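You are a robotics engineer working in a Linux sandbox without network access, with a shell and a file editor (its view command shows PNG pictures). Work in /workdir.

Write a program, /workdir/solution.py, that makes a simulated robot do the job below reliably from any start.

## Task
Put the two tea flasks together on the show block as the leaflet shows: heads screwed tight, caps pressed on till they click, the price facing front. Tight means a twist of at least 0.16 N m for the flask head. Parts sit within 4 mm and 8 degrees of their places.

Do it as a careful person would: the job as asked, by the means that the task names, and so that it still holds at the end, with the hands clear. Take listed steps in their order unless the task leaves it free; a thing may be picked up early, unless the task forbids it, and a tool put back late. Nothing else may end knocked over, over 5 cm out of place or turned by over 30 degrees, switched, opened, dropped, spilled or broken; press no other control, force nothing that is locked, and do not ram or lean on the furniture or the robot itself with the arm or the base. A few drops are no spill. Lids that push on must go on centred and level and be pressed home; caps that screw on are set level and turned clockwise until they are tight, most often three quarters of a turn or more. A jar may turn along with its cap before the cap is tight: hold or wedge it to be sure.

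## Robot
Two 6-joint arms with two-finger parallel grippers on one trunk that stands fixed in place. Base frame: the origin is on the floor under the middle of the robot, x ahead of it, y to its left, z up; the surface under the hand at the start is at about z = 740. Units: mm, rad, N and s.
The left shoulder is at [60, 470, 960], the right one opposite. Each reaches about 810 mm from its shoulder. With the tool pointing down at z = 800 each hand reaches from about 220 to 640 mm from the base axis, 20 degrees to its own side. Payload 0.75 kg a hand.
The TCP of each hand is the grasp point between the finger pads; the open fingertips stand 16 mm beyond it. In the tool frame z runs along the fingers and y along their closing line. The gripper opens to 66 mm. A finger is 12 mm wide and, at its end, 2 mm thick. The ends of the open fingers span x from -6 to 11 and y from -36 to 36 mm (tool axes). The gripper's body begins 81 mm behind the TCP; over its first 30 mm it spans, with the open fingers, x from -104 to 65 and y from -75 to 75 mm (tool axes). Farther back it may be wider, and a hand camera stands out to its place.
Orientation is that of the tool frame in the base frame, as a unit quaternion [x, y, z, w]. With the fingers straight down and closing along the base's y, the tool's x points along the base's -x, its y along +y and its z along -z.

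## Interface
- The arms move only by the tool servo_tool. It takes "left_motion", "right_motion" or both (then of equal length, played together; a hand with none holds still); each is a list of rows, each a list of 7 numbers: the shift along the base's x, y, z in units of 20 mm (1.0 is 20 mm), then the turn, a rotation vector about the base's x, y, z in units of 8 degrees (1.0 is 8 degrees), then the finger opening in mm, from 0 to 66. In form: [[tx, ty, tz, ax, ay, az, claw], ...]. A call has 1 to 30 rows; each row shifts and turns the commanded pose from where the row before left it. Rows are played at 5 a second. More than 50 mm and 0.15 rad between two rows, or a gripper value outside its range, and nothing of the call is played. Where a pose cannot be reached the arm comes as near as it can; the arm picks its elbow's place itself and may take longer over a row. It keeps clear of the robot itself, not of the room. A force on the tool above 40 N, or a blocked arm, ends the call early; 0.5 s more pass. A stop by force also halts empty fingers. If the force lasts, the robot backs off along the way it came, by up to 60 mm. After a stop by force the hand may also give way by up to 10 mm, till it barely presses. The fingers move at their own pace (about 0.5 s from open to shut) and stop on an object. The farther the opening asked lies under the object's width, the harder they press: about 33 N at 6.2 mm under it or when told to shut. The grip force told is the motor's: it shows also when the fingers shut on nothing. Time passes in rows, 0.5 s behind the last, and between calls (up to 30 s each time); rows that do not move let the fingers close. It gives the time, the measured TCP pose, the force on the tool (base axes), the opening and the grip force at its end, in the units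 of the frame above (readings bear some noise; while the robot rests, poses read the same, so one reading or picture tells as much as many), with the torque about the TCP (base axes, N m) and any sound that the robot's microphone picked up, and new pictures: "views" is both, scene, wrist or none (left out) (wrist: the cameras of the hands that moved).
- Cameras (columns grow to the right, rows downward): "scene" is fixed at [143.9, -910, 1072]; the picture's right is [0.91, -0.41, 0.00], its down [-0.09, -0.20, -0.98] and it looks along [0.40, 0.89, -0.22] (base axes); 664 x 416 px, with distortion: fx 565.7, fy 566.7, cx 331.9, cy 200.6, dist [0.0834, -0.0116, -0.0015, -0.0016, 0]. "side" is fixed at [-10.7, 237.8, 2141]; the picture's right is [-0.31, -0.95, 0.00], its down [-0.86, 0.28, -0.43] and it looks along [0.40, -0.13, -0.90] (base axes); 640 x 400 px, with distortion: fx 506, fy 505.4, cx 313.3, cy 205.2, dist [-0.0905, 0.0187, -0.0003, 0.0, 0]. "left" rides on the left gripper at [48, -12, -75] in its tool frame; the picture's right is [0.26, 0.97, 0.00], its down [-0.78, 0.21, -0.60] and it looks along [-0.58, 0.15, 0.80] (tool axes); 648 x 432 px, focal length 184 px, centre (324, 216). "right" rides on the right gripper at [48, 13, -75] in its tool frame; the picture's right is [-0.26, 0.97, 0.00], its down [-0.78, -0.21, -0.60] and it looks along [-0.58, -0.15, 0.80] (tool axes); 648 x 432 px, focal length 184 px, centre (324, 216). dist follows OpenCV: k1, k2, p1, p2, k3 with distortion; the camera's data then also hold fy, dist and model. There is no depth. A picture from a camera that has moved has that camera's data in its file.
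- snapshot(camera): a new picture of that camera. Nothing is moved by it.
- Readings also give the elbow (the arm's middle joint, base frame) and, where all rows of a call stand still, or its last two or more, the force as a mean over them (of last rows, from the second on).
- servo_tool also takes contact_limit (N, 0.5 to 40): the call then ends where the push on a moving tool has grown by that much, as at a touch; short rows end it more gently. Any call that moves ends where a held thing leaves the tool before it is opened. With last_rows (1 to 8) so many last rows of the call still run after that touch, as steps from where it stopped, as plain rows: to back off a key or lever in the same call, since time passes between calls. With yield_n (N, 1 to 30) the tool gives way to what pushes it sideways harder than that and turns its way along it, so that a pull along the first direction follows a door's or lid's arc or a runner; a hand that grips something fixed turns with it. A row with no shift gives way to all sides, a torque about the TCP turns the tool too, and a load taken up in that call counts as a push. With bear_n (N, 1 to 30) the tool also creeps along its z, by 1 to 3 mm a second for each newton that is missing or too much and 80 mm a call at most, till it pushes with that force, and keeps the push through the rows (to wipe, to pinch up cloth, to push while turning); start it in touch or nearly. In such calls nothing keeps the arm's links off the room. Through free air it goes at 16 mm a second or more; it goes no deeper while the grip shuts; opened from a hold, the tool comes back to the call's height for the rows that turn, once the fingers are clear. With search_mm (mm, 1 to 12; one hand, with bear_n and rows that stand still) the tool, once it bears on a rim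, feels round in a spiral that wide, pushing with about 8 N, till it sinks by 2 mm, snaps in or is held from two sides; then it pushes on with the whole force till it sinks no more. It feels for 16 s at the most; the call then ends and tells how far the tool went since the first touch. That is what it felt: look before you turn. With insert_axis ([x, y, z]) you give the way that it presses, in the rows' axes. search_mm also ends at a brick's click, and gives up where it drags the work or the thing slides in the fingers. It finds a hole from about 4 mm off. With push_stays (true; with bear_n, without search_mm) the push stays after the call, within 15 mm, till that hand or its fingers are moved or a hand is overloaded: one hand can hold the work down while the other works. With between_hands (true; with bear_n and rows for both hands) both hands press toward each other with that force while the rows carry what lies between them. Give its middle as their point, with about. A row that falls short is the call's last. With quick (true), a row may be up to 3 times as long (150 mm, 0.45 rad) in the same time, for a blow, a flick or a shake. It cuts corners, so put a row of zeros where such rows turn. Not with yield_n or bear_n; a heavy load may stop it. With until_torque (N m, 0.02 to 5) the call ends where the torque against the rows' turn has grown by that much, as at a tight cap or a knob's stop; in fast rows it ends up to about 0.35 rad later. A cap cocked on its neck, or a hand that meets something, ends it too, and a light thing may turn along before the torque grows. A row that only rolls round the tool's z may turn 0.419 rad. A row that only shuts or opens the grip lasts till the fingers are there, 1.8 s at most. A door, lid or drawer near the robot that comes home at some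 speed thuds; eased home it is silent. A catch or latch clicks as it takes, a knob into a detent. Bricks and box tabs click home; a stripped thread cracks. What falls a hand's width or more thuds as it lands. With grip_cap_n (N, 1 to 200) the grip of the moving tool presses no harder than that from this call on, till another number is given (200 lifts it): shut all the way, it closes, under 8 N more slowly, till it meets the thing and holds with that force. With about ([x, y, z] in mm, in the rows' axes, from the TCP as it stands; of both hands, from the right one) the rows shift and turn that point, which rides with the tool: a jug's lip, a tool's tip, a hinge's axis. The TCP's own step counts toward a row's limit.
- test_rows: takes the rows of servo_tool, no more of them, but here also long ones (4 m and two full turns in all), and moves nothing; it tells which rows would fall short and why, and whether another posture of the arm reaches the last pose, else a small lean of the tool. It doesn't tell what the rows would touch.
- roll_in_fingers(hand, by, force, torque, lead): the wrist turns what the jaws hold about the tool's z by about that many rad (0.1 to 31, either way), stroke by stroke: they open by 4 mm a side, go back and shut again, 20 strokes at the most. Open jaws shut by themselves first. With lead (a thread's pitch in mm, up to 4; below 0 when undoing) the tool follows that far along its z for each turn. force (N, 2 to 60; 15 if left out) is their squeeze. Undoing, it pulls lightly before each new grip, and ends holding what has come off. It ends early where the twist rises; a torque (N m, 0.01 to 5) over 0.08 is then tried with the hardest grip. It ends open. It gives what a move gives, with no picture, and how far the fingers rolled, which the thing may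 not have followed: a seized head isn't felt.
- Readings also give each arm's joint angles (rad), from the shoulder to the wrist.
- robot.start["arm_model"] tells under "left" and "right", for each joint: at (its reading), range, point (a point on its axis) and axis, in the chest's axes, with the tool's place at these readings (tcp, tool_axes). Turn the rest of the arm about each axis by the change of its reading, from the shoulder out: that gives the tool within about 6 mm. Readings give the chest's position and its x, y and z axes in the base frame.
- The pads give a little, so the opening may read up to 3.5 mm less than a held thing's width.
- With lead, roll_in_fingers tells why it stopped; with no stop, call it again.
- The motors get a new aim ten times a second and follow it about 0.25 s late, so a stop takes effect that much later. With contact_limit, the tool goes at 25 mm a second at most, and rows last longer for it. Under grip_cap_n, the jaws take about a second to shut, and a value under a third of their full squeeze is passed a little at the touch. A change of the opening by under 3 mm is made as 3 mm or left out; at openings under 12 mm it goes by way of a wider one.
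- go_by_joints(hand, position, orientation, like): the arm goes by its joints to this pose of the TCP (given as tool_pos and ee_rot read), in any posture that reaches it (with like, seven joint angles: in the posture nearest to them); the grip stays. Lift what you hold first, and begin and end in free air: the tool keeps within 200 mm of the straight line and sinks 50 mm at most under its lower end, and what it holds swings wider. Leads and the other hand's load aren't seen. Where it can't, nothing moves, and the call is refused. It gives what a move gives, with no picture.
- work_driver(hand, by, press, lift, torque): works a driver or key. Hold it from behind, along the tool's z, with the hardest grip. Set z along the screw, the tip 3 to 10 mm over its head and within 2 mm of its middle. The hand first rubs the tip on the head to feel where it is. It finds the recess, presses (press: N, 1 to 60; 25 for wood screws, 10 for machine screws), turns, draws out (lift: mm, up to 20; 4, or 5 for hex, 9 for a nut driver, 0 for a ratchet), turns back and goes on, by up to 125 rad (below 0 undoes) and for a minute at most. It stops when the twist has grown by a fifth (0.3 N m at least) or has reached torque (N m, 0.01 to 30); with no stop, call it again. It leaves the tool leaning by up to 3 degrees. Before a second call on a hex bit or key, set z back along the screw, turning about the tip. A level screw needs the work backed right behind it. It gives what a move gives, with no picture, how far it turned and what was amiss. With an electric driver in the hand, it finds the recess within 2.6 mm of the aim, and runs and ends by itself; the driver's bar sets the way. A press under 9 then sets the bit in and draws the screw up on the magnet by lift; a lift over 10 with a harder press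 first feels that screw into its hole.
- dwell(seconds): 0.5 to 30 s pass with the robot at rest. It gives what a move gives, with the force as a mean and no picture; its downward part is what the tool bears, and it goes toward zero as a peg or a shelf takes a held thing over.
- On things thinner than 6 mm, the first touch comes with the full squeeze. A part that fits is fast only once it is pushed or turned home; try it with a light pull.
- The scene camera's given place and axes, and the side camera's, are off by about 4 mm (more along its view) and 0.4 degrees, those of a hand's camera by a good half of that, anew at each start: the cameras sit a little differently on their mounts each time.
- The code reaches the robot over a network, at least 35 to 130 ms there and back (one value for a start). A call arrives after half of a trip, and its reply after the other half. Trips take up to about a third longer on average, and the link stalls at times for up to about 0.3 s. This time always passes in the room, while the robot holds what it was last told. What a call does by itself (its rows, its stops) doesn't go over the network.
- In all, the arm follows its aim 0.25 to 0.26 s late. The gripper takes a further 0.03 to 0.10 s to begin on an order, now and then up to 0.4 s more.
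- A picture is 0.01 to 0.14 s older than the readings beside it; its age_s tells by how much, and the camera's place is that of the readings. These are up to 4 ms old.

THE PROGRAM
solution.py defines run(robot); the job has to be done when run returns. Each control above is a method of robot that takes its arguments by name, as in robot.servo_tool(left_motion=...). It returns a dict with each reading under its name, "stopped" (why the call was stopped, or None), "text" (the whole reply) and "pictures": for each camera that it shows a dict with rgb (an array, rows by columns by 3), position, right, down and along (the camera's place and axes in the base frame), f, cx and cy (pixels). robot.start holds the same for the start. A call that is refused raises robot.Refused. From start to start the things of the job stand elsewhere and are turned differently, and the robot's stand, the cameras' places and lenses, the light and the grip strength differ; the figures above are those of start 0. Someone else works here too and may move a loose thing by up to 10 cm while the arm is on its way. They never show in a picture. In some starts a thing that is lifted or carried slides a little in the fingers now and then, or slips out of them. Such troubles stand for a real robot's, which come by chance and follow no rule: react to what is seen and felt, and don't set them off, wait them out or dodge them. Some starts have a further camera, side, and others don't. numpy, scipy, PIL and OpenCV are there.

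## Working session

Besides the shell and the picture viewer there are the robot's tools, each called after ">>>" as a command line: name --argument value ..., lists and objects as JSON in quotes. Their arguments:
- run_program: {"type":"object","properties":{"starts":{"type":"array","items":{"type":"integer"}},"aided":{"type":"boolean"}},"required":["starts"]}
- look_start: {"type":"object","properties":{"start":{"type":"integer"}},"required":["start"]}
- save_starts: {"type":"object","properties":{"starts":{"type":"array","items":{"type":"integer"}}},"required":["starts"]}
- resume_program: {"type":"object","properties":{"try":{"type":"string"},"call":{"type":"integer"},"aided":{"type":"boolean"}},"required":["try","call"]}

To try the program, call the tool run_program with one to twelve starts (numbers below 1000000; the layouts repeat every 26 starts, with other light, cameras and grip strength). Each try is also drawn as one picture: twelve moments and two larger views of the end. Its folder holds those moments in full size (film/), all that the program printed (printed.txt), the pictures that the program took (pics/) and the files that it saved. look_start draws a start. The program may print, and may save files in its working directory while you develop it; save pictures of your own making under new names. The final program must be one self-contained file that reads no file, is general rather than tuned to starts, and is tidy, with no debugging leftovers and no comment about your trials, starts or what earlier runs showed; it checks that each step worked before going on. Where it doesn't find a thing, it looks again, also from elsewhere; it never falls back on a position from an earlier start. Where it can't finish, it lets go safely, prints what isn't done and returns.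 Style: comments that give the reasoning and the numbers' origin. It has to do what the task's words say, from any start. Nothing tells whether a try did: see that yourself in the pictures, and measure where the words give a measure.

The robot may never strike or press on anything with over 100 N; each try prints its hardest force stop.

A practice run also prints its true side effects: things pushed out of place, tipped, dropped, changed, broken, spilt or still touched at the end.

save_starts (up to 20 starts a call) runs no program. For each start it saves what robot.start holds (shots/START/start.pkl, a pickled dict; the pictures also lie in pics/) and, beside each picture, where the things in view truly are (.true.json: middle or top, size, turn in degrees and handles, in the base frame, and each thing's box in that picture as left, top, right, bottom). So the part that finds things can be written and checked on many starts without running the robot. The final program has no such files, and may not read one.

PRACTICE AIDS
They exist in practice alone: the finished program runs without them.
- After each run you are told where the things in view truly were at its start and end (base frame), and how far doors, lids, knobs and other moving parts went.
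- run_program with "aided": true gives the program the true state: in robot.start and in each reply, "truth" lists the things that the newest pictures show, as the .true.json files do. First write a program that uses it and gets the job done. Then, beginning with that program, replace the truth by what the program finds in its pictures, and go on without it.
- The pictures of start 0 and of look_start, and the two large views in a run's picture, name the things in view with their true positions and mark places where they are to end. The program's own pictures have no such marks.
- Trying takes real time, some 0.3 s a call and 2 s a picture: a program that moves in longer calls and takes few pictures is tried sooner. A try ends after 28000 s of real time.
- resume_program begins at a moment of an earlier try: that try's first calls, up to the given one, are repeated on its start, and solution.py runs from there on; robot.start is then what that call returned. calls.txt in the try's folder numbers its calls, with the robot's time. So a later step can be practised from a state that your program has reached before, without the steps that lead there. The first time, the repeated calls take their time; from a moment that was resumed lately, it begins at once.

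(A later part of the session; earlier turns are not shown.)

View /workdir/runs/031_start84/film.png

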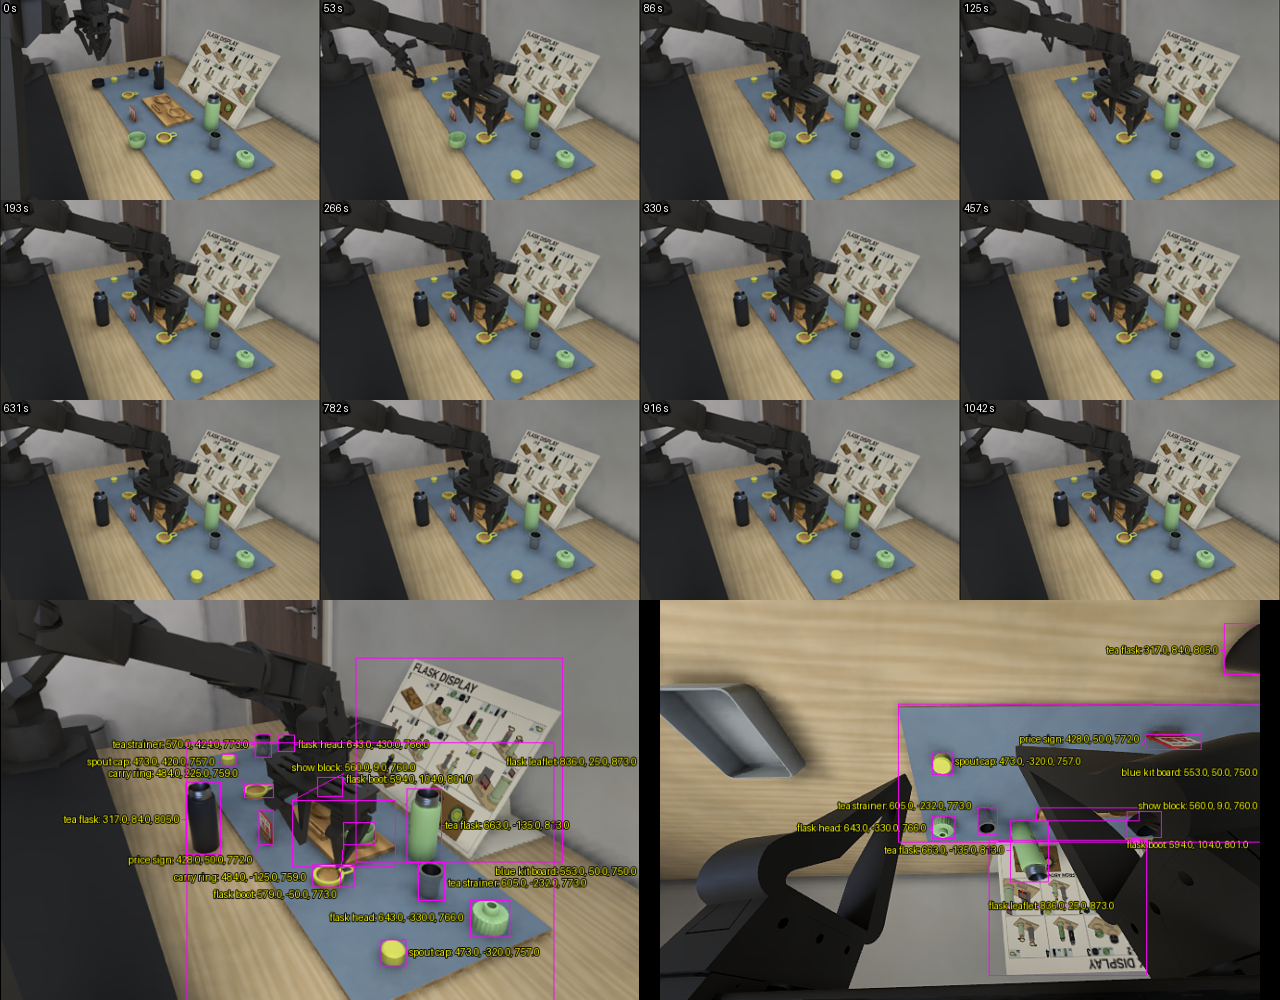

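```bash
cd /workdir; wc src/*.py; cat src/g_hands.py
```

```text
    91    266   2020 src/a_geom.py
   296   2093  16172 src/b_vision.py
   107    828   6386 src/c_kit.py
   343   2540  18579 src/d_arm.py
   179   1311  10027 src/e_find.py
   224   1634  12768 src/f_room.py
   241   1536  11969 src/g_hands.py
   450   2769  22956 src/h_job.py
  1931  12977 100877 total


# ----------------------------------------------------------------------------
# Taking a part and setting it down.
# ----------------------------------------------------------------------------
ALL_ROUND = np.arange(-180, 180, 10) * DEG


def grasp(height, azimuth, tilt, point=PAD):
    """The tool's pose in a part's frame, with the pads on either side of its axis."""
    R = tool_axes(azimuth, tilt)
    return pose(height * EZ - R @ point, R)


def grasps(part):
    """The ways to hold a part. A round one is spun to suit instead; the fingers must miss a ring's loop."""
    azimuths = {RING: [a for a in ALL_ROUND if abs(np.sin(a)) < 0.8], SIGN: [0, np.pi]}.get(part.kind, [0])
    holds, tilts = [(part.kind.grip_height, PAD)], range(0, 76, 5)
    if lean(part.T) > 45 * DEG:
        tilts = range(0, 176, 3)
        if part.kind is STRAINER:       # its rim may lie out of reach, and its foot just within that of the pads' ends
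            holds += [(15, PAD), (9, PAD + (1.5, 0, 4))]
    return [grasp(height, azimuth, tilt * DEG, point) for height, point in holds for azimuth in azimuths for tilt in tilts]


def opening_for(part, tool):
    """The opening that leaves 9 mm on either side of the part where the pads are."""
    height = apply(inv(part.T) @ tool, PAD)[2]
    widths = [2 * outer for _, outer, low, high in part.shape.tubes if low - 12 < height < high + 12]
    return min(OPEN, max(widths, default=part.kind.width) + 18)


def backed(tool, by):
    """The tool drawn up by that much, and back, which spares reach."""
    way = EZ - tool[:3, 2]
    return shifted(tool, by * way / way[2])


def clear_of(part, tool, over=26):
    """The tool backed off till its pads are that high over the part; the fingertips hang 9 mm lower."""
    return backed(tool, max(apply(part.T, part.kind.skin)[:, 2].max() - apply(tool, PAD)[2], 4) + over)


class Hands(Room):
    # -- planning --------------------------------------------------------------

    @staticmethod
    def stances(arm, part, T, G, setting):
        """(cost, the part's pose, posture) for the grasp G on the part at T, cheapest first."""
        found = []
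        for angle in ALL_ROUND if part.kind.round or setting and part.kind is RING else [0]:
            spun = T @ spin(angle)
            _, slope, upward = (spun @ G)[2, :3]
            if abs(slope) < 0.3 and upward < -0.2:              # the fingers close level, and come from above
                # A ring that arrives turned wrongly can be put right, but that takes more work.
                cost = 30 * slope ** 2 + (3 + abs(angle) if part.kind is RING and abs(angle) > DEG else 0)
                cost += 3.5 * max(upward + np.cos(40 * DEG), 0)     # a flat hand's camera sees little of the board
                found += [(cost + strain(q) + arm.dislike(q), spun, q) for q in arm.solve(spun @ G)]
        return sorted(found, key=lambda stance: stance[0])

    def crowding(self, arm, part, T, q):
        """The cost of what stands round the open hand at this posture and on its ways in; None if it hits."""
        there, tool = part.at(T), arm.tool(q)
        opening = opening_for(there, tool)
        ways = [arm.line(end, 25, q) for end in (clear_of(there, tool), shifted(tool, (STACK[part.kind][2] + 25) * EZ))]
        if any(way is None for way in ways):
            return None
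        room = self.clearance(arm, [q] + ways[0] + ways[1], opening, but=[part], cap=10)
        hand = apply(tool, np.vstack([finger_skin(round(opening)), PALM_SKIN]))
        fits = arm.held or there.distance(hand, 5).min() > 1
        return (1 - room / 10) ** 2 * 3 if room > 1 and fits else None

    def best_stance(self, arm, part, stances):
        best = None
        for cost, T, q in stances:          # a part that lies may have rolled to the very end of the reach
            if best and cost >= best[0] or cost > (14 if lean(T) < 45 * DEG else 35):
                break
            crowding = self.crowding(arm, part, T, q)
            if crowding is not None and (best is None or cost + crowding < best[0]):
                best = cost + crowding, T, q
        return best

    def plan(self, arm, part, goal):
        """(cost, grasp, the part's pose, posture) to take the part so that it can be set at goal, or None."""
        options = []
        for G in grasps(part):
            taking = self.stances(arm, part, part.T, G, False)
            setting = taking and self.stances(arm, part, goal, G, True)
            if setting:
                options.append((taking[0][0] + setting[0][0], G, taking, setting))
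        best = None
        for least, G, taking, setting in sorted(options, key=lambda option: option[0]):
            if best and least >= best[0]:
                break
            taking = self.best_stance(arm, part, taking)
            setting = taking and self.best_stance(arm, part, setting)
            if setting and (best is None or taking[0] + setting[0] < best[0]):
                best = taking[0] + setting[0], G, *taking[1:]
        return best

    def free_places(self, part, arms):
        """A few roomy, level places within easy reach of these arms."""
        xy = GRID[::5, ::5].reshape(-1, 2)
        xy = xy[(np.abs(beyond(xy, BOARD_X, BOARD_Y).max(1)) > 40) & (beyond(xy, BLOCK_X, BLOCK_Y).max(1) > 45)
                & (np.abs(xy[:, 1]) < BOARD_Y[1])]
        points = np.c_[xy, floor_under(xy) + 5]
        room = np.min([body.distance(points, 100) for body in self.things(part)], 0)
        cost = (100 - room) / 15 + np.max([np.abs(np.linalg.norm(xy - a.base()[:2, 3], axis=1) - 460) for a in arms], 0) / 30
        cost += np.maximum(beyond(xy, BOARD_X, BOARD_Y).max(1), 0) / 50
        for _ in range(3):
            place = xy[cost.argmin()]
            cost[np.linalg.norm(xy - place, axis=1) < 70] = np.inf
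            yield place

    def rests(self, part, arms):
        """Poses in which a part can be put aside: standing if that can be done, else lying."""
        places = list(self.free_places(part, arms))
        for poses, xy in itertools.product(attitudes(part.kind), places):
            for attitude in poses[::2]:
                yield pose(np.r_[xy, floor_under(xy)]) @ attitude

    # -- the part in the fingers -----------------------------------------------

    def check_held(self, arm, picture):
        """Measure how the part sits in the fingers: it can slide and swivel between the pads."""
        part, tool = arm.held, arm.tool()
        if not self.holds(arm):
            raise Trouble(f'the {part.name} is not in the fingers')
        others, pad = self.things(part), apply(tool, PAD)
        free, forward = freedom((2, 0.6, 2), (1, 3, 1), tool[:3, :3]), np.cross(tool[:3, 1], EZ)
        centred = shifted(part.T, (pad - part.middle) @ tool[:3, 1] * tool[:3, 1])
        slides = sorted(itertools.product((0, -5, 5, -10, -16), (0, -5, 5), (0, -8, 8, -18, 18)),
                        key=lambda s: np.linalg.norm(np.multiply(s, (1, 1.2, 0.5))))
        guesses = (shifted(turned(centred, swivel * DEG * tool[:3, 1], pad), down * EZ + ahead * forward)
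                   for down, ahead, swivel in slides)
        sightings = (judge(part.at(T), [picture], others, free, pad, outlines_first)
                     for T in guesses for outlines_first in (False, True))
        # Threads and rims offer false edges, so a slide has to earn its place.
        sightings = ((score - 0.008 * np.linalg.norm(T[:3, 3] - centred[:3, 3]), T) for score, T in sightings)
        score, T = best_of(itertools.islice(sightings, 10), 0.66)
        if score < 0.55:
            score, T = best_of(itertools.chain([(score, T)], sightings), 0.55)
        if score < 0.35:
            raise Trouble(f'the {part.name} sits oddly in the fingers')
        arm.in_hand = inv(tool) @ T

    @staticmethod
    def holds(arm):
        """Fingers that are told to shut stay apart only on a thing."""
        return arm.opening == 0 and arm.gap > 0.6 * arm.held.kind.width

    # -- taking and setting ----------------------------------------------------

    def pick(self, arm, part, plan):
        """Take the part, looking thrice on the way in; False if it has moved, and must be planned for anew."""
        _, G, part.T, q = plan

        def stays():
            planned, picture = part.T, self.look(arm)
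            if not self.confirm(part, picture):
                self.lose(part, picture)
            if part.T is not None and np.linalg.norm(twist(part.T, planned) * np.repeat([1, 80], 3)) < 12:
                return True
            self.withdraw(arm, part.at(planned))
            return False

        arm.opening = opening_for(part, part.T @ G)
        self.travel(arm, arm.sure(arm.solve(clear_of(part, part.T @ G), q)))
        if not stays():
            return False
        arm.glide(clear_of(part, part.T @ G, 15), step=4)
        if not stays():
            return False
        arm.settle(clear_of(part, part.T @ G, 15), within=1.2)
        arm.glide(backed(part.T @ G, 4), step=6)
        if not stays():
            return False
        arm.glide(part.T @ G, step=3)
        arm.settle(part.T @ G, within=1.3)
        arm.grip(0, part.kind.grip_force)
        arm.held, arm.in_hand, part.not_at = part, inv(arm.tool()) @ part.T, []
        if not self.holds(arm):
            raise Trouble(f'the fingers shut without the {part.name}')
        part.unplace()
        self.lift(arm, shifted(arm.tool(), max(25, STACK[part.kind][2] + 12) * EZ))
        self.check_held(arm, self.look(arm))
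        return True

    def lose(self, part, picture):
        """The part is not where it was. It may have been moved a little way, so search this picture first."""
        place = part.middle[:2]
        if not self.spot(part, [picture], FOUND, np.linalg.norm(GRID - place, axis=2) < 130):
            part.not_at.append(place)

    def release(self, arm):
        part, arm.held = arm.held, None
        part.T = arm.tool() @ arm.in_hand
        arm.grip(opening_for(part, arm.tool()))
        self.withdraw(arm, part)

    def withdraw(self, arm, part):
        if self.clearance(arm, [arm.q], arm.opening) < 20 or part.distance(apply(arm.tool(), [PAD]), 60)[0] < 25:
            self.lift(arm, clear_of(part, arm.tool()))

    @staticmethod
    def lift(arm, T):
        """Go up to the pose T; where the reach runs out, swing up about the shoulder instead."""
        angle = (T[2, 3] - arm.tool()[2, 3]) / np.linalg.norm((T - arm.base())[:2, 3])
        arm.play(arm.line(T) or swing(arm.q, arm.q - angle * np.eye(6)[1], 8))

    def hover(self, arm, goal, height):
        """Bring the held part to that height over goal; gives how it is to be spun there, None if it cannot be."""
        stance = self.best_stance(arm, arm.held, self.stances(arm, arm.held, goal, inv(arm.in_hand), True))
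        if stance is None:
            return None
        _, T, q = stance
        self.travel(arm, arm.sure(arm.solve(shifted(T, height * EZ) @ inv(arm.in_hand), q)))
        return inv(goal) @ T

    def set_down(self, arm, rest):
        """Put the held part on a free place; False if the way it is held does not allow that pose."""
        for fall in (0, 4, 9):                  # fingers that reach lower than the part have to let it fall a little
            spun = self.hover(arm, shifted(rest, fall * EZ), 25)
            if spun is not None:
                break
        else:
            return False
        try:
            self.check_held(arm, self.look(arm))
        except Trouble:
            if not self.holds(arm):
                raise
        arm.glide(shifted(rest @ spun, (fall - 1.5) * EZ) @ inv(arm.in_hand), step=4, free=False)
        part = arm.held
        self.release(arm)
        part.T = rest @ spun
        return True

    def put_aside(self, arm):
        if not any(self.set_down(arm, rest) for rest in self.rests(arm.held, [arm])):
            raise Trouble(f'there is no place for the {arm.held.name}')
```

```bash
cd /workdir; cat src/h_job.py
```

```text
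# ----------------------------------------------------------------------------
# The job.
# ----------------------------------------------------------------------------
FINGERTIPS = np.array([9.0, 0.0, 16.0])     # the corner of the shut fingers that touches first when they lean
TURNING_HEIGHT = {FLASK: 130.5, HEAD: 14.0}     # of the pads; on a flask they take the neck, above the ring
TURNING_WIDTH = {FLASK: 39.0, HEAD: HEAD.width}
HIDDEN = 55 * DEG                           # a loop this near to pointing away from the camera is behind its flask


class Job(Hands):
    def mate(self, part):
        return self.parts.get((STACK[part.kind][0], part.side))

    def goal(self, part):
        """Where the part belongs, by where its mate stands now. Loops point straight outward."""
        mate, height = self.mate(part), STACK[part.kind][1] - part.sunk
        foot = mate.T[:3, 3] if mate else apply(self.block, SEATS.get(part.side, SLOT))
        return pose(foot + height * EZ, self.block[:3, :3]) @ spin(part.side * np.pi / 2)

    # -- putting a part in its place -------------------------------------------

    def find(self, part):
        """Look for a part whose whereabouts are not known; one that was offered up may be in its place."""
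        pictures = []
        for picture in self.tour(part.side or 1):
            pictures.append(picture)
            if part.offered:                    # a bare neck or seat passes for the part with scores up to 0.53
                part.T = self.goal(part)
                self.seated(part, picture, 0.56)
            if part.T is not None or self.spot(part, pictures[-4:], FOUND):
                return
        if not self.spot(part, pictures, LIKELY):
            part.not_at = []
            raise Trouble(f'the {part.name} is nowhere to be seen')

    def check_placed(self, arm, part, picture):
        """Sharpen the pose of a part in its place. Where one camera misses it, the other hand's has a look."""
        if self.confirm(part, picture):
            return
        other = self.arms[-arm.side]
        there = self.confirm(part, self.inspect(other, part.middle))
        self.park(other)
        if not there:
            for lost in [part] + [p for p in self.parts.values() if p.placed and self.mate(p) is part]:
                lost.T, lost.placed, lost.finished = None, False, False
            raise Trouble(f'the {part.name} is not in its place')

    def fetch(self, part):
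        """Take the part so that it can go to its place, or else move it to where it can be taken so."""
        goal = self.goal(part)
        own = min(self.arms.values(), key=lambda arm: np.linalg.norm(arm.base()[:3, 3] - goal[:3, 3]))
        arms = [own, self.arms[-own.side]]
        for arm in arms[:1] if part.side else arms:
            plan = self.plan(self.use(arm.side), part, goal)
            if plan:
                self.pick(arm, part, plan)
                return

        def detours():
            start = part.T
            for arm in arms:
                for rest in self.rests(part, [own, arm]):
                    plan = self.plan(arm, part, rest)
                    part.T = rest
                    onward = plan and self.plan(own, part, goal)
                    part.T = start
                    if onward:
                        yield 1 / (plan[0] + onward[0]), (arm, plan, rest)

        _, detour = best_of(itertools.islice(detours(), 12), 1 / 6)
        if detour is None:
            picture = self.inspect(self.use(1 if part.middle[1] > 0 else -1), part.middle)
            if not self.confirm(part, picture, 0.55):   # something else may have been taken for it
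                self.lose(part, picture)
            raise Trouble(f'the {part.name} cannot be taken where it lies')
        arm, plan, rest = detour
        if self.pick(self.use(arm.side), part, plan) and not self.set_down(arm, rest):
            self.put_aside(arm)

    def line_up(self, arm, offset):
        """Bring the held part to that offset from its place, by sight of it and its mate; gives the tool's pose."""
        part, mate = arm.held, self.mate(arm.held)
        for k in range(4):
            picture = self.look(arm)
            self.check_held(arm, picture)
            if mate:
                self.check_placed(arm, mate, picture)
            T, foot = self.goal(part) @ offset @ inv(arm.in_hand), arm.in_hand[:3, 3]
            if k == 0:
                arm.glide(T, step=5)
            elif arm.near(T, foot, 0.9):
                break
            else:
                arm.settle(T, foot, 0.7)
        return arm.tool()

    def lower(self, arm, lined_up, height, wiggle=0):
        """Lower the held part to that height over its place; gives the height at which it is then seen.
        The joints are so soft that a part which lands on a rim presses with a few newtons only."""
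        def over(tool):
            return apply(tool, arm.in_hand[:3, 3])[2] - self.goal(arm.held)[2, 3]

        T = shifted(lined_up, (height - over(lined_up)) * EZ)
        arm.glide(T, step=3, free=False)
        if wiggle:
            arm.play(arm.sure(arm.follow([shifted(T, by) for by in circle(wiggle, 0, 12)] + [T] * 2)), free=False)
        self.check_held(arm, self.look(arm))
        return over(arm.tool())

    def onto_mate(self, arm, spun):
        """Lower a part the first 8 mm, then all the way; True if it got there. If it lands on a rim, it is
        tried again a little nearer or farther, since a camera errs most along its view."""
        part, depth, forward = arm.held, STACK[arm.held.kind][2], np.cross(arm.tool()[:3, 1], EZ)
        # The fingers on a strainer's rim meet the neck, so it slides the last bit by itself.
        stages = [(depth - 8, max(depth - 8, 0) + 3), (2.5, 9) if part.kind is STRAINER else (-1.5, 3)][:1 + (depth > 8)]
        askew = (4 if part.kind in (HEAD, CAP) else 8) * DEG    # a head that is let go cocked can spring off
        for ahead in (0, -1.5, 1.5):
            aside = self.goal(part)[:3, :3].T @ forward * ahead
            lined_up = self.line_up(arm, shifted(spun, (depth + 6) * EZ + aside))
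            if all(any(self.lower(arm, lined_up, height, wiggle) < enough for wiggle in (0, 1.5, 2.5))
                   for height, enough in stages) and lean(arm.tool() @ arm.in_hand) < askew:
                return True
            arm.glide(shifted(lined_up, 12 * EZ))
        return False

    def into_slot(self, arm):
        """Lower the sign between its slot's sloping lips. Held, it jams there at a degree of twist; let go, it
        slides home. From the top of a lip it would fall over, so it has to be seen well below their ridge."""
        depth = STACK[SIGN][2]
        for across in (-0.7, -1.5, 0.3, -2.3, 1.2):     # the hand drifts a little outward as it sinks
            lined_up = self.line_up(arm, pose((across, 0, depth + 6)))
            if self.lower(arm, lined_up, depth - 7) < depth - 1.8:
                return True
            arm.glide(shifted(lined_up, 12 * EZ))
        return False

    def insert(self, arm):
        """Put the held part in its place, and see that it sits."""
        part = arm.held
        spun = self.hover(arm, self.goal(part), STACK[part.kind][2] + 25)
        if spun is None:
            return self.put_aside(arm)
        part.offered = True
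        if not (self.into_slot(arm) if part.kind is SIGN else self.onto_mate(arm, spun)):
            raise Trouble(f'the {part.name} does not go in')
        self.release(arm)
        part.T = self.goal(part) @ spun
        if not self.seated(part, self.look(arm)):
            raise Trouble(f'the {part.name} does not sit right')

    def seated(self, part, picture, needed=0.35):
        """Whether the part is level, centred and down on its mate; if not, it is to be taken up again."""
        goal = self.goal(part)
        free = freedom((1.5, 1.5, 1.5), (2, 2, 0 if part.kind.round else 4))
        score, T = best_of(sightings_near(part, [picture], self.things(part), free, 4))
        off = T[:3, 3] - goal[:3, 3] if score > needed else None
        leeway = (7.5 if part.kind is SIGN else 5) * DEG    # the sign leans by up to 5 degrees in its slot
        sits = off is not None and np.hypot(*off[:2]) < 3.7 and abs(off[2]) < 3 and lean(T) < leeway
        part.T = levelled(T, goal[2, 3]) if sits else None if off is None else T
        part.placed, part.finished = sits, sits and part.kind not in (RING, HEAD, CAP)
        return sits

    # -- turning ---------------------------------------------------------------

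    def turning_stance(self, arm, part, span, reach):
        """(tilt, middle azimuth, span, postures) for strokes about the part's axis. Friction in a stretched
        arm reads as force and would trip the 40 N stop, so a wrist that is to press keeps within less reach."""
        foot, options = pose(part.T[:3, 3]), []
        ahead = heading(foot[:3, 3] - arm.base()[:3, 3])
        for tilt, aside, share in itertools.product(range(35, 81, 5), (0, -12, 12, -24, 24), (1, 0.7, 0.45)):
            poses = [foot @ grasp(TURNING_HEIGHT[part.kind], ahead + aside * DEG + a * share * span, tilt * DEG)
                     for a in np.linspace(0.5, -0.5, 9)]
            for path in filter(None, (arm.follow(poses, q) for q in arm.solve(poses[0]))):
                cost = max(strain(q, reach) + arm.dislike(q) for q in path) + 6 * (1 - share) + abs(aside) / 24
                options.append((cost, (tilt * DEG, ahead + aside * DEG, share * span, path)))
        for _, stance in sorted(options, key=lambda option: option[0]):
            if self.clearance(arm, stance[3][::2], OPEN, cap=5) > 1.5:
                return stance
        raise Trouble(f'the {arm.name} hand cannot turn the {part.name}')

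    def reach_round(self, arm, part, T, q):
        """Bring the open hand to the pose T at the part: round its axis if it is there already."""
        arm.opening = OPEN
        near = np.linalg.norm(apply(arm.tool(), PAD) - apply(T, PAD)) < 15
        path = arm.line(T, 20) if near else None
        if path and np.abs(path[-1] - q).max() < 0.5:
            arm.play(path)
        else:
            self.withdraw(arm, part)
            self.travel(arm, arm.sure(arm.solve(clear_of(part, T), q)))
            before = part.T
            self.check_placed(arm, part, self.look(arm))
            T = shifted(T, part.T[:3, 3] - before[:3, 3])
            arm.settle(clear_of(part, T), within=2)
            arm.glide(T)
        arm.settle(T, within=1.5)

    def stroke(self, arm, part, stance, angle, press):
        """Grip, turn clockwise by that angle while pressing down, and let go; gives the turn made."""
        tilt, middle, span, path = stance
        foot = part.T[:3, 3]
        self.reach_round(arm, part, pose(foot) @ grasp(TURNING_HEIGHT[part.kind], middle + angle / 2, tilt),
                         path[round((1 - angle / span) * 4)])
        arm.grip(0, 30)
        if arm.gap < TURNING_WIDTH[part.kind] - 7:
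            raise Trouble(f'the fingers shut without the {part.name}')
        start, foot = arm.tool(), part.T[:3, 3]
        # The flask has play on the block; a small shift with each stroke works it to the middle of its seat.
        centring = (apply(self.block, SEATS[part.side]) - foot).clip(-0.7, 0.7) * [1, 1, 0]
        end = shifted(turned(start, -angle * EZ, foot), centring)
        if press:
            arm.play([arm.q] * (2 + press // 5), -press * EZ, free=False)
        arm.glide(end, step=16, push=-press * EZ, free=False)
        if press:
            arm.play([arm.sure(arm.solve(end, arm.q))] * 3, free=False)
        arm.grip(OPEN)
        return -twist(arm.tool(), start)[5]

    def turn(self, arm, part, stance, angle, press):
        """Turn the part clockwise in even strokes, and draw back; gives the turn made."""
        span, made = stance[2], 0
        for strokes_left in range(int(abs(angle) / span + 0.95) or 1, 0, -1):
            step = self.stroke(arm, part, stance, np.clip((angle - made) / strokes_left, -span, span), press)
            made += step
            if press:
                part.sink_to(min(part.sunk + PITCH * step / (2 * np.pi), HEAD_TRAVEL))
            self.check_placed(arm, part, self.look(arm))
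        self.withdraw(arm, part)
        return made

    def see_loop(self, ring, picture):
        """Measure where the ring's loop points. If it is not seen it is behind the flask, and is taken to be
        at the clockwise end of that stretch, so that no turn overshoots."""
        head = self.parts[HEAD, ring.side]
        self.confirm(head if head.placed else self.mate(ring), picture)
        score, T = by_loop(ring.at(self.goal(ring)), [picture], self.things(ring))
        ring.T = pose(T[:3, 3]) @ spin(heading(T[:3, 0]) if score > 0.35 else heading(T[:3, 3] - picture.eye) - HIDDEN)
        return score > 0.35

    def loop_error(self, ring):
        """How far the loop has to turn clockwise to point outward."""
        return wrap(heading(ring.T[:3, 0]) - heading(self.goal(ring)[:3, 0]))

    def point_loop(self, arm, ring):
        """Turn the flask, and the ring with it, till the loop points outward: by the neck while that is bare,
        else by the head, and then hardly backward, so as not to undo it."""
        head, stance, seen = self.parts[HEAD, ring.side], None, True
        handle, back = (head, 12 * DEG) if head.placed else (self.mate(ring), np.pi)
        for _ in range(7):
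            if seen and abs(self.loop_error(ring)) < 3.5 * DEG:
                return
            stance = stance or self.turning_stance(arm, handle, 60 * DEG, 572)
            self.turn(arm, handle, stance, (self.loop_error(ring) + back) % (2 * np.pi) - back, 0)
            seen = self.see_loop(ring, self.inspect(arm, ring.middle))
        raise Trouble(f'the {ring.name} does not follow its flask')

    def depth_seen(self, head, picture):
        """How far the head is seen to have sunk on its flask, to about a millimetre; 0 if it is not made out."""
        score, T = best_of(sightings_near(head, [picture], self.things(head), freedom(2, (0.3, 0.3, 0)), 3))
        return max(self.mate(head).T[2, 3] + STACK[HEAD][1] - T[2, 3], 0) if score > 0.35 else 0

    def screw(self, arm, head):
        """Screw the head tight, then go on turning, flask and all, till the loop points outward again.

        The other hand cannot reach this seat to hold the flask, so the turning hand wedges it down.
        The flask then slips on its boot at about 0.055 N m + 8.8 mm times the press: 14 N hold it
        while the head runs down, and a loop that follows the hand under 20 N or more shows that the
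        head has borne over 0.23 N m.
        """
        ring, mark = self.parts[RING, head.side], None
        wide, narrow = self.turning_stance(arm, head, 60 * DEG, 555), self.turning_stance(arm, head, 26 * DEG, 548)
        for attempt in range(10):
            if head.tight:
                return self.point_loop(arm, ring)
            if mark is None:                    # run the head down, or bring the loop round into sight
                turn = self.turn(arm, head, wide, 2 * np.pi * max((HEAD_TRAVEL - head.sunk) / PITCH, 1 / 3), 14)
            else:                               # after a setback, keep farther from the force stop
                turn = self.turn(arm, head, narrow, 52 * DEG, max(24 - 2 * len(arm.shunned), 20))
            picture = self.inspect(arm, ring.middle)
            seen = self.see_loop(ring, picture)
            if not head.threaded:               # a head that is stuck cocked would take its flask along too
                depth = self.depth_seen(head, picture)
                head.threaded = depth > HEAD_TRAVEL - 2
                if not head.threaded:
                    head.sink_to(depth)
                    if attempt < 2:
                        continue
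                    head.placed = False
                    raise Trouble(f'the thread of the {head.name} has not taken')
            loop = heading(ring.T[:3, 0])
            # Over two strokes, a share of 0.68 means that the flask followed all through the second.
            head.tight = seen and mark is not None and wrap(mark - loop) > 0.68 * turn > 20 * DEG
            in_sight_for = (loop - heading(ring.middle - picture.eye) - HIDDEN) % (2 * np.pi)
            mark = loop if seen and in_sight_for > 55 * DEG else None
        raise Trouble(f'the {head.name} does not get tight')

    # -- pressing --------------------------------------------------------------

    def click(self, arm, cap):
        """Press the cap's middle with the shut fingertips, harder and harder, till it is heard to click."""
        if cap.sunk:
            return
        ahead = heading(cap.T[:3, 3] - arm.base()[:3, 3])

        def touch(azimuth, tilt, over):
            return pose(cap.T[:3, 3]) @ grasp(CAP.height + over, azimuth, tilt, FINGERTIPS)

        def clicked():
            return 'snap' in arm.heard or 'click' in arm.heard

        stances = [(strain(q, 548) + arm.dislike(q) + tilt / 20, ahead + aside * DEG, tilt * DEG, q)
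                   for tilt in range(30, 71, 5) for aside in (0, -15, 15, -30, 30)
                   for q in arm.solve(touch(ahead + aside * DEG, tilt * DEG, 0))]
        _, azimuth, tilt, q = arm.sure(min(stances, key=lambda stance: stance[0], default=None))
        arm.opening = OPEN
        self.travel(arm, arm.sure(arm.solve(touch(azimuth, tilt, 22), q)))
        self.check_placed(arm, cap, self.look(arm))
        arm.grip(0, 30)
        # The 40 N stop acts a quarter of a second late, so a brisk push gets some 20 N further.
        for forces, rows in ((range(12, 41, 4), 2), ([48], 5), ([62], 5)):
            arm.glide(touch(azimuth, tilt, 4))
            arm.settle(touch(azimuth, tilt, 4), FINGERTIPS, 0.8)
            arm.heard = ''
            with contextlib.suppress(Stopped):
                arm.glide(touch(azimuth, tilt, -1), step=3, free=False)
                q = arm.q
                for force in forces:
                    if not clicked():
                        arm.play([q] * rows, -force * EZ, free=False)
                arm.play([q] * 4, free=False)
            if clicked():
                cap.sink_to(CAP_TRAVEL)
            arm.glide(touch(azimuth, tilt, 22))
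            if cap.sunk:
                return arm.grip(OPEN)
        raise Trouble(f'the {cap.name} does not click')

    # -- the whole of it -------------------------------------------------------

    def advance(self, part):
        holder = next((arm for arm in self.arms.values() if arm.held), None)
        if holder and holder.held is not part:
            self.put_aside(holder)
        elif holder:
            self.insert(holder)
        elif part.T is None:
            self.find(part)
        elif not part.placed:
            if part.kind is SIGN:               # its slot has little play, so the block is measured anew
                self.inspect(self.use(1), self.goal(part)[:3, 3])
            self.fetch(part)
        else:
            {RING: self.point_loop, HEAD: self.screw, CAP: self.click}[part.kind](self.use(part.side), part)
            part.finished = True

    def review(self):
        """Look the finished display over; True if the later work has left the earlier as it was."""
        for side in (1, -1):
            arm, ring = self.use(side), self.parts[RING, side]
            picture = self.inspect(arm, ring.middle)
            ring.finished = self.see_loop(ring, picture) and abs(self.loop_error(ring)) < 5.5 * DEG
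            for key in ((CAP, side), (SIGN, 0)):
                self.check_placed(arm, self.parts[key], picture)
        self.park(arm)
        return not self.undone()

    def undone(self):
        return [part for part in self.parts.values() if not part.finished]

    def recover(self):
        """Get the hands into free air after a setback, and forget the place of what has left the fingers."""
        for arm in self.arms.values():
            arm.shunned.append(arm.q)
            if arm.held and not self.holds(arm):
                arm.held.T, arm.held = None, None
            if arm.held:
                if self.clearance(arm, [arm.q], arm.gap, apply(arm.in_hand, arm.held.kind.skin)) < 10:
                    self.lift(arm, shifted(arm.tool(), (STACK[arm.held.kind][2] + 12) * EZ))
                arm.jump(arm.order)
            elif not self.parked(arm):
                arm.grip(OPEN)
                self.lift(arm, backed(arm.tool(), 45))
                self.park(arm)

    def work(self):
        """Do the parts in the leaflet's order. A part takes three steps at most when all goes well."""
        upset, steps = False, collections.Counter()
        while True:
            part = next(iter(self.undone()), None)
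            steps[part] += 1
            if steps[part] > 20:
                raise Trouble(f'the {part.name if part else "last look"} failed again and again')
            try:
                if upset:
                    self.recover()
                if part:
                    self.advance(part)
                elif self.review():
                    return
                upset = False
            except Trouble as trouble:
                print(f'Trying again: {trouble}.')
                upset = True
            if part and part.finished:
                for arm in self.arms.values():
                    arm.shunned = []

    def let_go(self):
        """Set down what is held and get the hands clear, as far as that can be done."""
        with contextlib.suppress(Trouble):
            self.recover()
        for arm in self.arms.values():
            with contextlib.suppress(Trouble):
                if arm.held:
                    self.put_aside(arm)
                self.park(arm)


def overviews(robot):
    """Pictures that may show the whole kit: those of the start, then new ones."""
    cameras = [name for name in ('scene', 'side', 'left', 'right') if name in robot.start['pictures']]
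    yield from (robot.start['pictures'][name] for name in cameras)
    yield from (robot.snapshot(camera=name)['pictures'][name] for name in cameras)


def begin(robot):
    """A job whose arms are calibrated on the kit; None if the kit is not found."""
    for overview in overviews(robot):
        try:
            job = Job(robot, locate_kit(Picture(overview)))
            job.survey()
            return job
        except Trouble as trouble:
            print(f'Looking again: {trouble}.')
    return None


def run(robot):
    job = begin(robot)
    if job is None:
        print('Nothing is done: the kit was not found.')
        return
    try:
        job.work()
        print('Done: both flasks and the price sign stand on the show block.')
    except Trouble as trouble:
        job.let_go()
        print(f'Given up: {trouble}. Not done: {", ".join(part.name for part in job.undone()) or "that look"}.')
```

```bash
cd /workdir; cat src/f_room.py
```

```text
# ----------------------------------------------------------------------------
# What stands where, and how a hand gets past it.
# ----------------------------------------------------------------------------
# Viewpoints (place, azimuth, tilt) with y counted toward the arm's own side. The first is where a hand
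# waits; the first four show that half of the table between them, the rest see behind the taller things.
VIEWS = [((-200, 340, 950), -15, 5), ((-40, 330, 960), 20, 20), ((-120, 150, 960), -60, 15), ((-230, 150, 930), 25, -5),
         ((0, 210, 950), -50, 35), ((-120, 430, 930), 50, 10), ((-240, 250, 900), -70, 0)]
# Scores at which a part is taken as found where a closer look once missed it, as found, and as worth a closer look.
SURE, FOUND, LIKELY = 0.62, 0.5, 0.3


def locate_kit(picture):
    """The kit's frame in the base frame, to a centimetre or two."""
    fits = []
    for x, y in itertools.product(range(425, 726, 75), range(-240, 241, 60)):
        guess = pose((x, y, 0))
        fit = Fit([picture], [Body(b.shape, guess @ b.T) for b in (BOARD, BLOCK)], [], np.array([x, y, BLOCK_TOP]),
                  freedom((60, 60, 8), (0.5, 0.5, 6)), ((40, True), (15, True), (5, True)))
        fits.append((fit.total, fit.support, fit.move @ guess))
    _, support, T = max(fits, key=lambda f: f[0])
    if support < 0.45:
        raise Trouble('the board with the show block is not made out')
    return pose(np.r_[apply(T, (0, 0, BLOCK_TOP))[:2], 0], rot(heading(T[:3, 0]) * EZ))


def tool_axes(azimuth, tilt):
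    """Fingers down, then leaning by tilt toward the azimuth; they close across that direction."""
    return rot(azimuth * EZ) @ rot(-tilt * EY) @ DOWN


def strain(q, easy_reach=570):
    """How awkward a posture is for fine work: near full stretch or a joint's stop, the wrist straight or wound up."""
    reach, spare = np.linalg.norm(chain(q)[2][3]), np.minimum(q - JOINT_RANGE[:, 0], JOINT_RANGE[:, 1] - q)
    spare[1] *= 2                       # the shoulder moves the hand farthest, so it needs the least spare
    return ((max(reach - easy_reach, 0) / 8) ** 2 + (max(0.35 - abs(q[4]), 0) / 0.12) ** 2
            + (max(0.2 - spare.min(), 0) / 0.04) ** 2 + 0.3 * q[3] ** 2 + 0.1 * q[5] ** 2
            + 100 * (reach > WRIST_REACH - 4))


@functools.lru_cache(None)
def finger_skin(gap):
    return gripper(gap).skin(7)


class Room:
    def __init__(self, robot, kit):
        self.arms = {side: Arm(robot, side, kit) for side in (1, -1)}
        colours = {RING: 'yellow', STRAINER: 'steel', CAP: 'yellow', SIGN: 'red'}
        self.parts = {(kind, side): Part(kind, side, colours.get(kind, 'black' if side > 0 else 'green'))
                      for kind in STACK for side in ((0,) if kind is SIGN else (1, -1))}
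        self.block = pose()                     # how far the show block, which lies loose, has moved
        self.leaflet = Body(easel(25), pose())  # its place varies by that much, till it is measured
        # The robot's own platform reaches to x = 170 in the base frame.
        self.platform = Body(Shape(solids=[box((-200, 175), (-700, 700), (0, 880))]), inv(kit))

    # -- seeing ----------------------------------------------------------------

    def show_block(self):
        return [Body(body.shape, self.block @ body.T) for body in SHOW_BLOCK]

    def coloured(self, *but):
        for arm in self.arms.values():
            if arm.held:
                arm.held.T = arm.tool() @ arm.in_hand
        return [self.leaflet, self.platform] + [p for p in self.parts.values() if p.T is not None and p not in but]

    def things(self, *but):
        return self.coloured(*but) + FITTINGS + self.show_block()

    def look(self, arm, rough=False):
        picture = arm.snapshot(rough)
        picture.other_arm = self.arms[-arm.side].bodies()
        arm.locate(picture, [BOARD] + self.show_block(), self.coloured() + FITTINGS, rough)
        colour = board_colour(picture, self.things())
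        picture.board = arm.board = arm.board if colour is None else colour
        return picture

    def survey(self):
        """Calibrate both arms on the board, and find the parts in the same pictures."""
        for arm in self.arms.values():
            arm.jump(self.viewpoint(arm, (-200, 340, 980), 0, 0))
        pictures = {}
        for side, arm in self.arms.items():
            pictures[side] = []
            for k, view in enumerate(VIEWS[:4]):
                self.travel(arm, self.viewpoint(arm, *view))
                pictures[side].append(self.look(arm, rough=k < 2))
            for picture in pictures[side]:      # the first ones were placed by an arm that knew less
                arm.locate(picture, [BOARD] + self.show_block(), self.coloured() + FITTINGS)
            if np.median([picture.support for picture in pictures[side]]) < 0.45:
                raise Trouble(f'the {arm.name} camera does not make out the board')
            self.park(arm)
        pictures[0] = pictures[1] + pictures[-1]
        fit = max((Fit(pictures[0], [LEAFLET], [], LEAFLET.shape.bounds[0] * [1, 0, 1], freedom((6, 15, 0), (0, 0, 1)),
                       ((10, True), (4, True)), (0, start, 0)) for start in (0, -1.3, 1.3)), key=lambda f: f.support)
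        if fit.support > 0.5:
            self.leaflet = Body(easel(3), fit.move)
        # Tall and plainly coloured parts first, so that they are not taken for the others.
        for kind in (FLASK, HEAD, BOOT, RING, CAP, SIGN, STRAINER):
            for part in (p for p in self.parts.values() if p.kind is kind):
                self.spot(part, pictures[part.side], FOUND, GRID[..., 1] * part.side > -30)

    def spot(self, part, pictures, needed, allowed=True):
        """Search the pictures for a part whose place is not known; True if it is found."""
        denied = np.zeros(GRID.shape[:2], bool)
        for place in part.not_at:
            denied |= np.linalg.norm(GRID - place, axis=2) < 50
        for cells, bar in ((allowed & denied, SURE), (allowed & ~denied, needed)):
            score, T = search(part, pictures, self.coloured(part), FITTINGS + self.show_block(), cells)
            part.T = T if score > bar else None
            if part.T is not None:
                return True
        return False

    def tour(self, side):
        """Pictures from one viewpoint after another, beginning on that side."""
        for side in (side, -side):
            arm = self.use(side)
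            for view in VIEWS:
                self.travel(arm, self.viewpoint(arm, *view))
                yield self.look(arm)

    def inspect(self, arm, point):
        """A picture of that point on the block, from as near and as steeply above as the arm manages with ease."""
        options, ahead = [], heading(point - arm.base()[:3, 3])
        for aside, rise, distance, tilt in itertools.product((0, -25, 25), (55, 45, 35), (190, 240, 300, 370), (15, 30)):
            R = tool_axes(ahead + aside * DEG, tilt * DEG)
            eye = point - distance * rot((ahead + aside * DEG) * EZ) @ rot(rise * DEG * EY) @ EX
            options += [(strain(q, 560) + distance / 50 - rise / 10 + abs(aside) / 25 - tilt / 30, q)
                        for q in arm.solve(pose(eye - R @ arm.seat[:3, 3], R))]
        options.sort(key=lambda option: option[0])
        arm.opening = OPEN
        self.travel(arm, arm.sure(next((q for _, q in options if self.clearance(arm, [q], OPEN) > 16), None)))
        picture = self.look(arm)
        self.watch_block(arm, picture)
        return picture

    def confirm(self, part, picture, needed=0.35):
        """Sharpen the pose of a part at rest; False if it is not where it was."""
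        others, guesses = self.things(part), [part]
        if not part.placed and part.kind.round and lean(part.T) < 25 * DEG:
            guesses += [part.at(T) for T in restings(part.kind, part.middle[:2], pose()) if lean(T) + lean(part.T) > 0.1]
        if part.placed and len(Edges(picture, [part], others, 1).points) < 40:
            # So little of it is in sight that it cannot be doubted; that little still tells where it stands.
            score, T = 1, Fit([picture], [part], others, part.middle, freedom((2, 2, 0.7))).move @ part.T
        else:                                   # a part in its place has little play: take the nearest fair fit
            doubt, enough = (1.5, 0.5) if part.placed else (3, 0.62)
            score, T = best_of((best_of(sightings_near(guess, [picture], others, rest_freedom(guess, doubt, 4), 2 * doubt),
                                        enough) for guess in guesses), enough)
        if score <= needed:
            return False
        if part.placed:                         # what is stacked there stands on one axis, seen or not
            for other in self.parts.values():
                if other.placed and other.side == part.side:
                    other.T = pose(np.r_[T[:2, 3], other.T[2, 3]], other.T[:3, :3])
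        else:
            part.T = by_loop(part.at(T), [picture], others)[1] if part.kind is RING else T
        return True

    def watch_block(self, arm, picture):
        """Measure the show block against the board, since work on it can shift it."""
        arm.locate(picture, [BOARD], self.things())
        fit = Fit([picture], self.show_block(), self.coloured() + FITTINGS, apply(self.block, BLOCK_TOP * EZ),
                  freedom((4, 4, 0), (0, 0, 2)), ((16, True), (6, True), (3, False)))
        if fit.support > 0.45:
            self.block = fit.move @ self.block

    # -- getting about ---------------------------------------------------------

    def clearance(self, arm, path, gap, load=None, but=(), cap=20):
        """The least room (mm) that the hand, the forearm and a load (its points in the tool frame) keep."""
        fine = finger_skin(round(gap)) if load is None else np.vstack([finger_skin(round(gap)), load])
        points, spare = [], np.r_[np.zeros(len(fine)), np.full(len(PALM_SKIN), 3), np.full(6, 45)]
        for q in path:
            elbow, wrist = apply(arm.base(), chain(q + arm.x[:6])[2][2:4])
            points += [apply(arm.tool(q), np.vstack([fine, PALM_SKIN])), np.linspace(elbow, wrist, 6)]
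        points, spare = np.vstack(points), np.tile(spare, len(path))
        obstacles = [TABLE, BOARD] + self.things(arm.held, *but) + self.arms[-arm.side].bodies()
        return min((body.distance(points, cap + 45) - spare).min() for body in obstacles).clip(None, cap)

    @staticmethod
    def raised(arm, q, z):
        """A posture with the tool at the height z, drawn toward the shoulder if the reach asks for it."""
        T = arm.tool(q)
        back = unit((arm.base()[:3, 3] - T[:3, 3]) * [1, 1, 0])
        options = (arm.solve(shifted(T, (z - T[2, 3]) * EZ + pull * back), q) for pull in range(0, 160, 15))
        return q if z <= T[2, 3] else next((option for option in options if option is not None), None)

    def travel(self, arm, goal):
        """Take the hand to a posture: empty over the height of a flask, loaded no higher than needed."""
        load = apply(arm.in_hand, arm.held.kind.skin) if arm.held else None
        gap = arm.gap if arm.held else arm.opening
        # The hand trails its command by some millimetres; at either end it may be nearer than that to things.
        needed = min(14, self.clearance(arm, [arm.q, goal], gap, load) - 1.5)
        start, end = arm.tool()[:3, 3], arm.tool(goal)[:3, 3]
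        lowest = 925 if not arm.held and np.linalg.norm(end - start) > 60 else min(start[2], end[2])
        for z in [lowest] + list(np.arange(max(start[2], end[2], lowest), 1130, 25)):
            stops = [arm.q, self.raised(arm, arm.q, z), self.raised(arm, goal, z), goal]
            if any(stop is None for stop in stops):
                continue
            legs = [(a, b) for a, b in zip(stops, stops[1:]) if a is not b]
            if all(self.clearance(arm, swing(a, b, 18), gap, load) >= needed for a, b in legs):
                return arm.play([q for a, b in legs for q in swing(a, b, 30 if arm.held else 40)])
        raise Trouble(f'no free way for the {arm.name} hand')

    @staticmethod
    def viewpoint(arm, place, azimuth, tilt):
        T = pose(np.multiply(place, [1, arm.side, 1]), tool_axes(azimuth * arm.side * DEG, tilt * DEG))
        return arm.sure(min(arm.solve(T), key=strain, default=None))

    def parked(self, arm):
        return np.abs(self.viewpoint(arm, *VIEWS[0]) - arm.q).max() < 0.1

    def park(self, arm):
        if not self.parked(arm):
            self.travel(arm, self.viewpoint(arm, *VIEWS[0]))
            arm.jump(arm.order)

    def use(self, side):
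        """The arm of that side, once the other is out of its way."""
        self.park(self.arms[-side])
        return self.arms[side]
```

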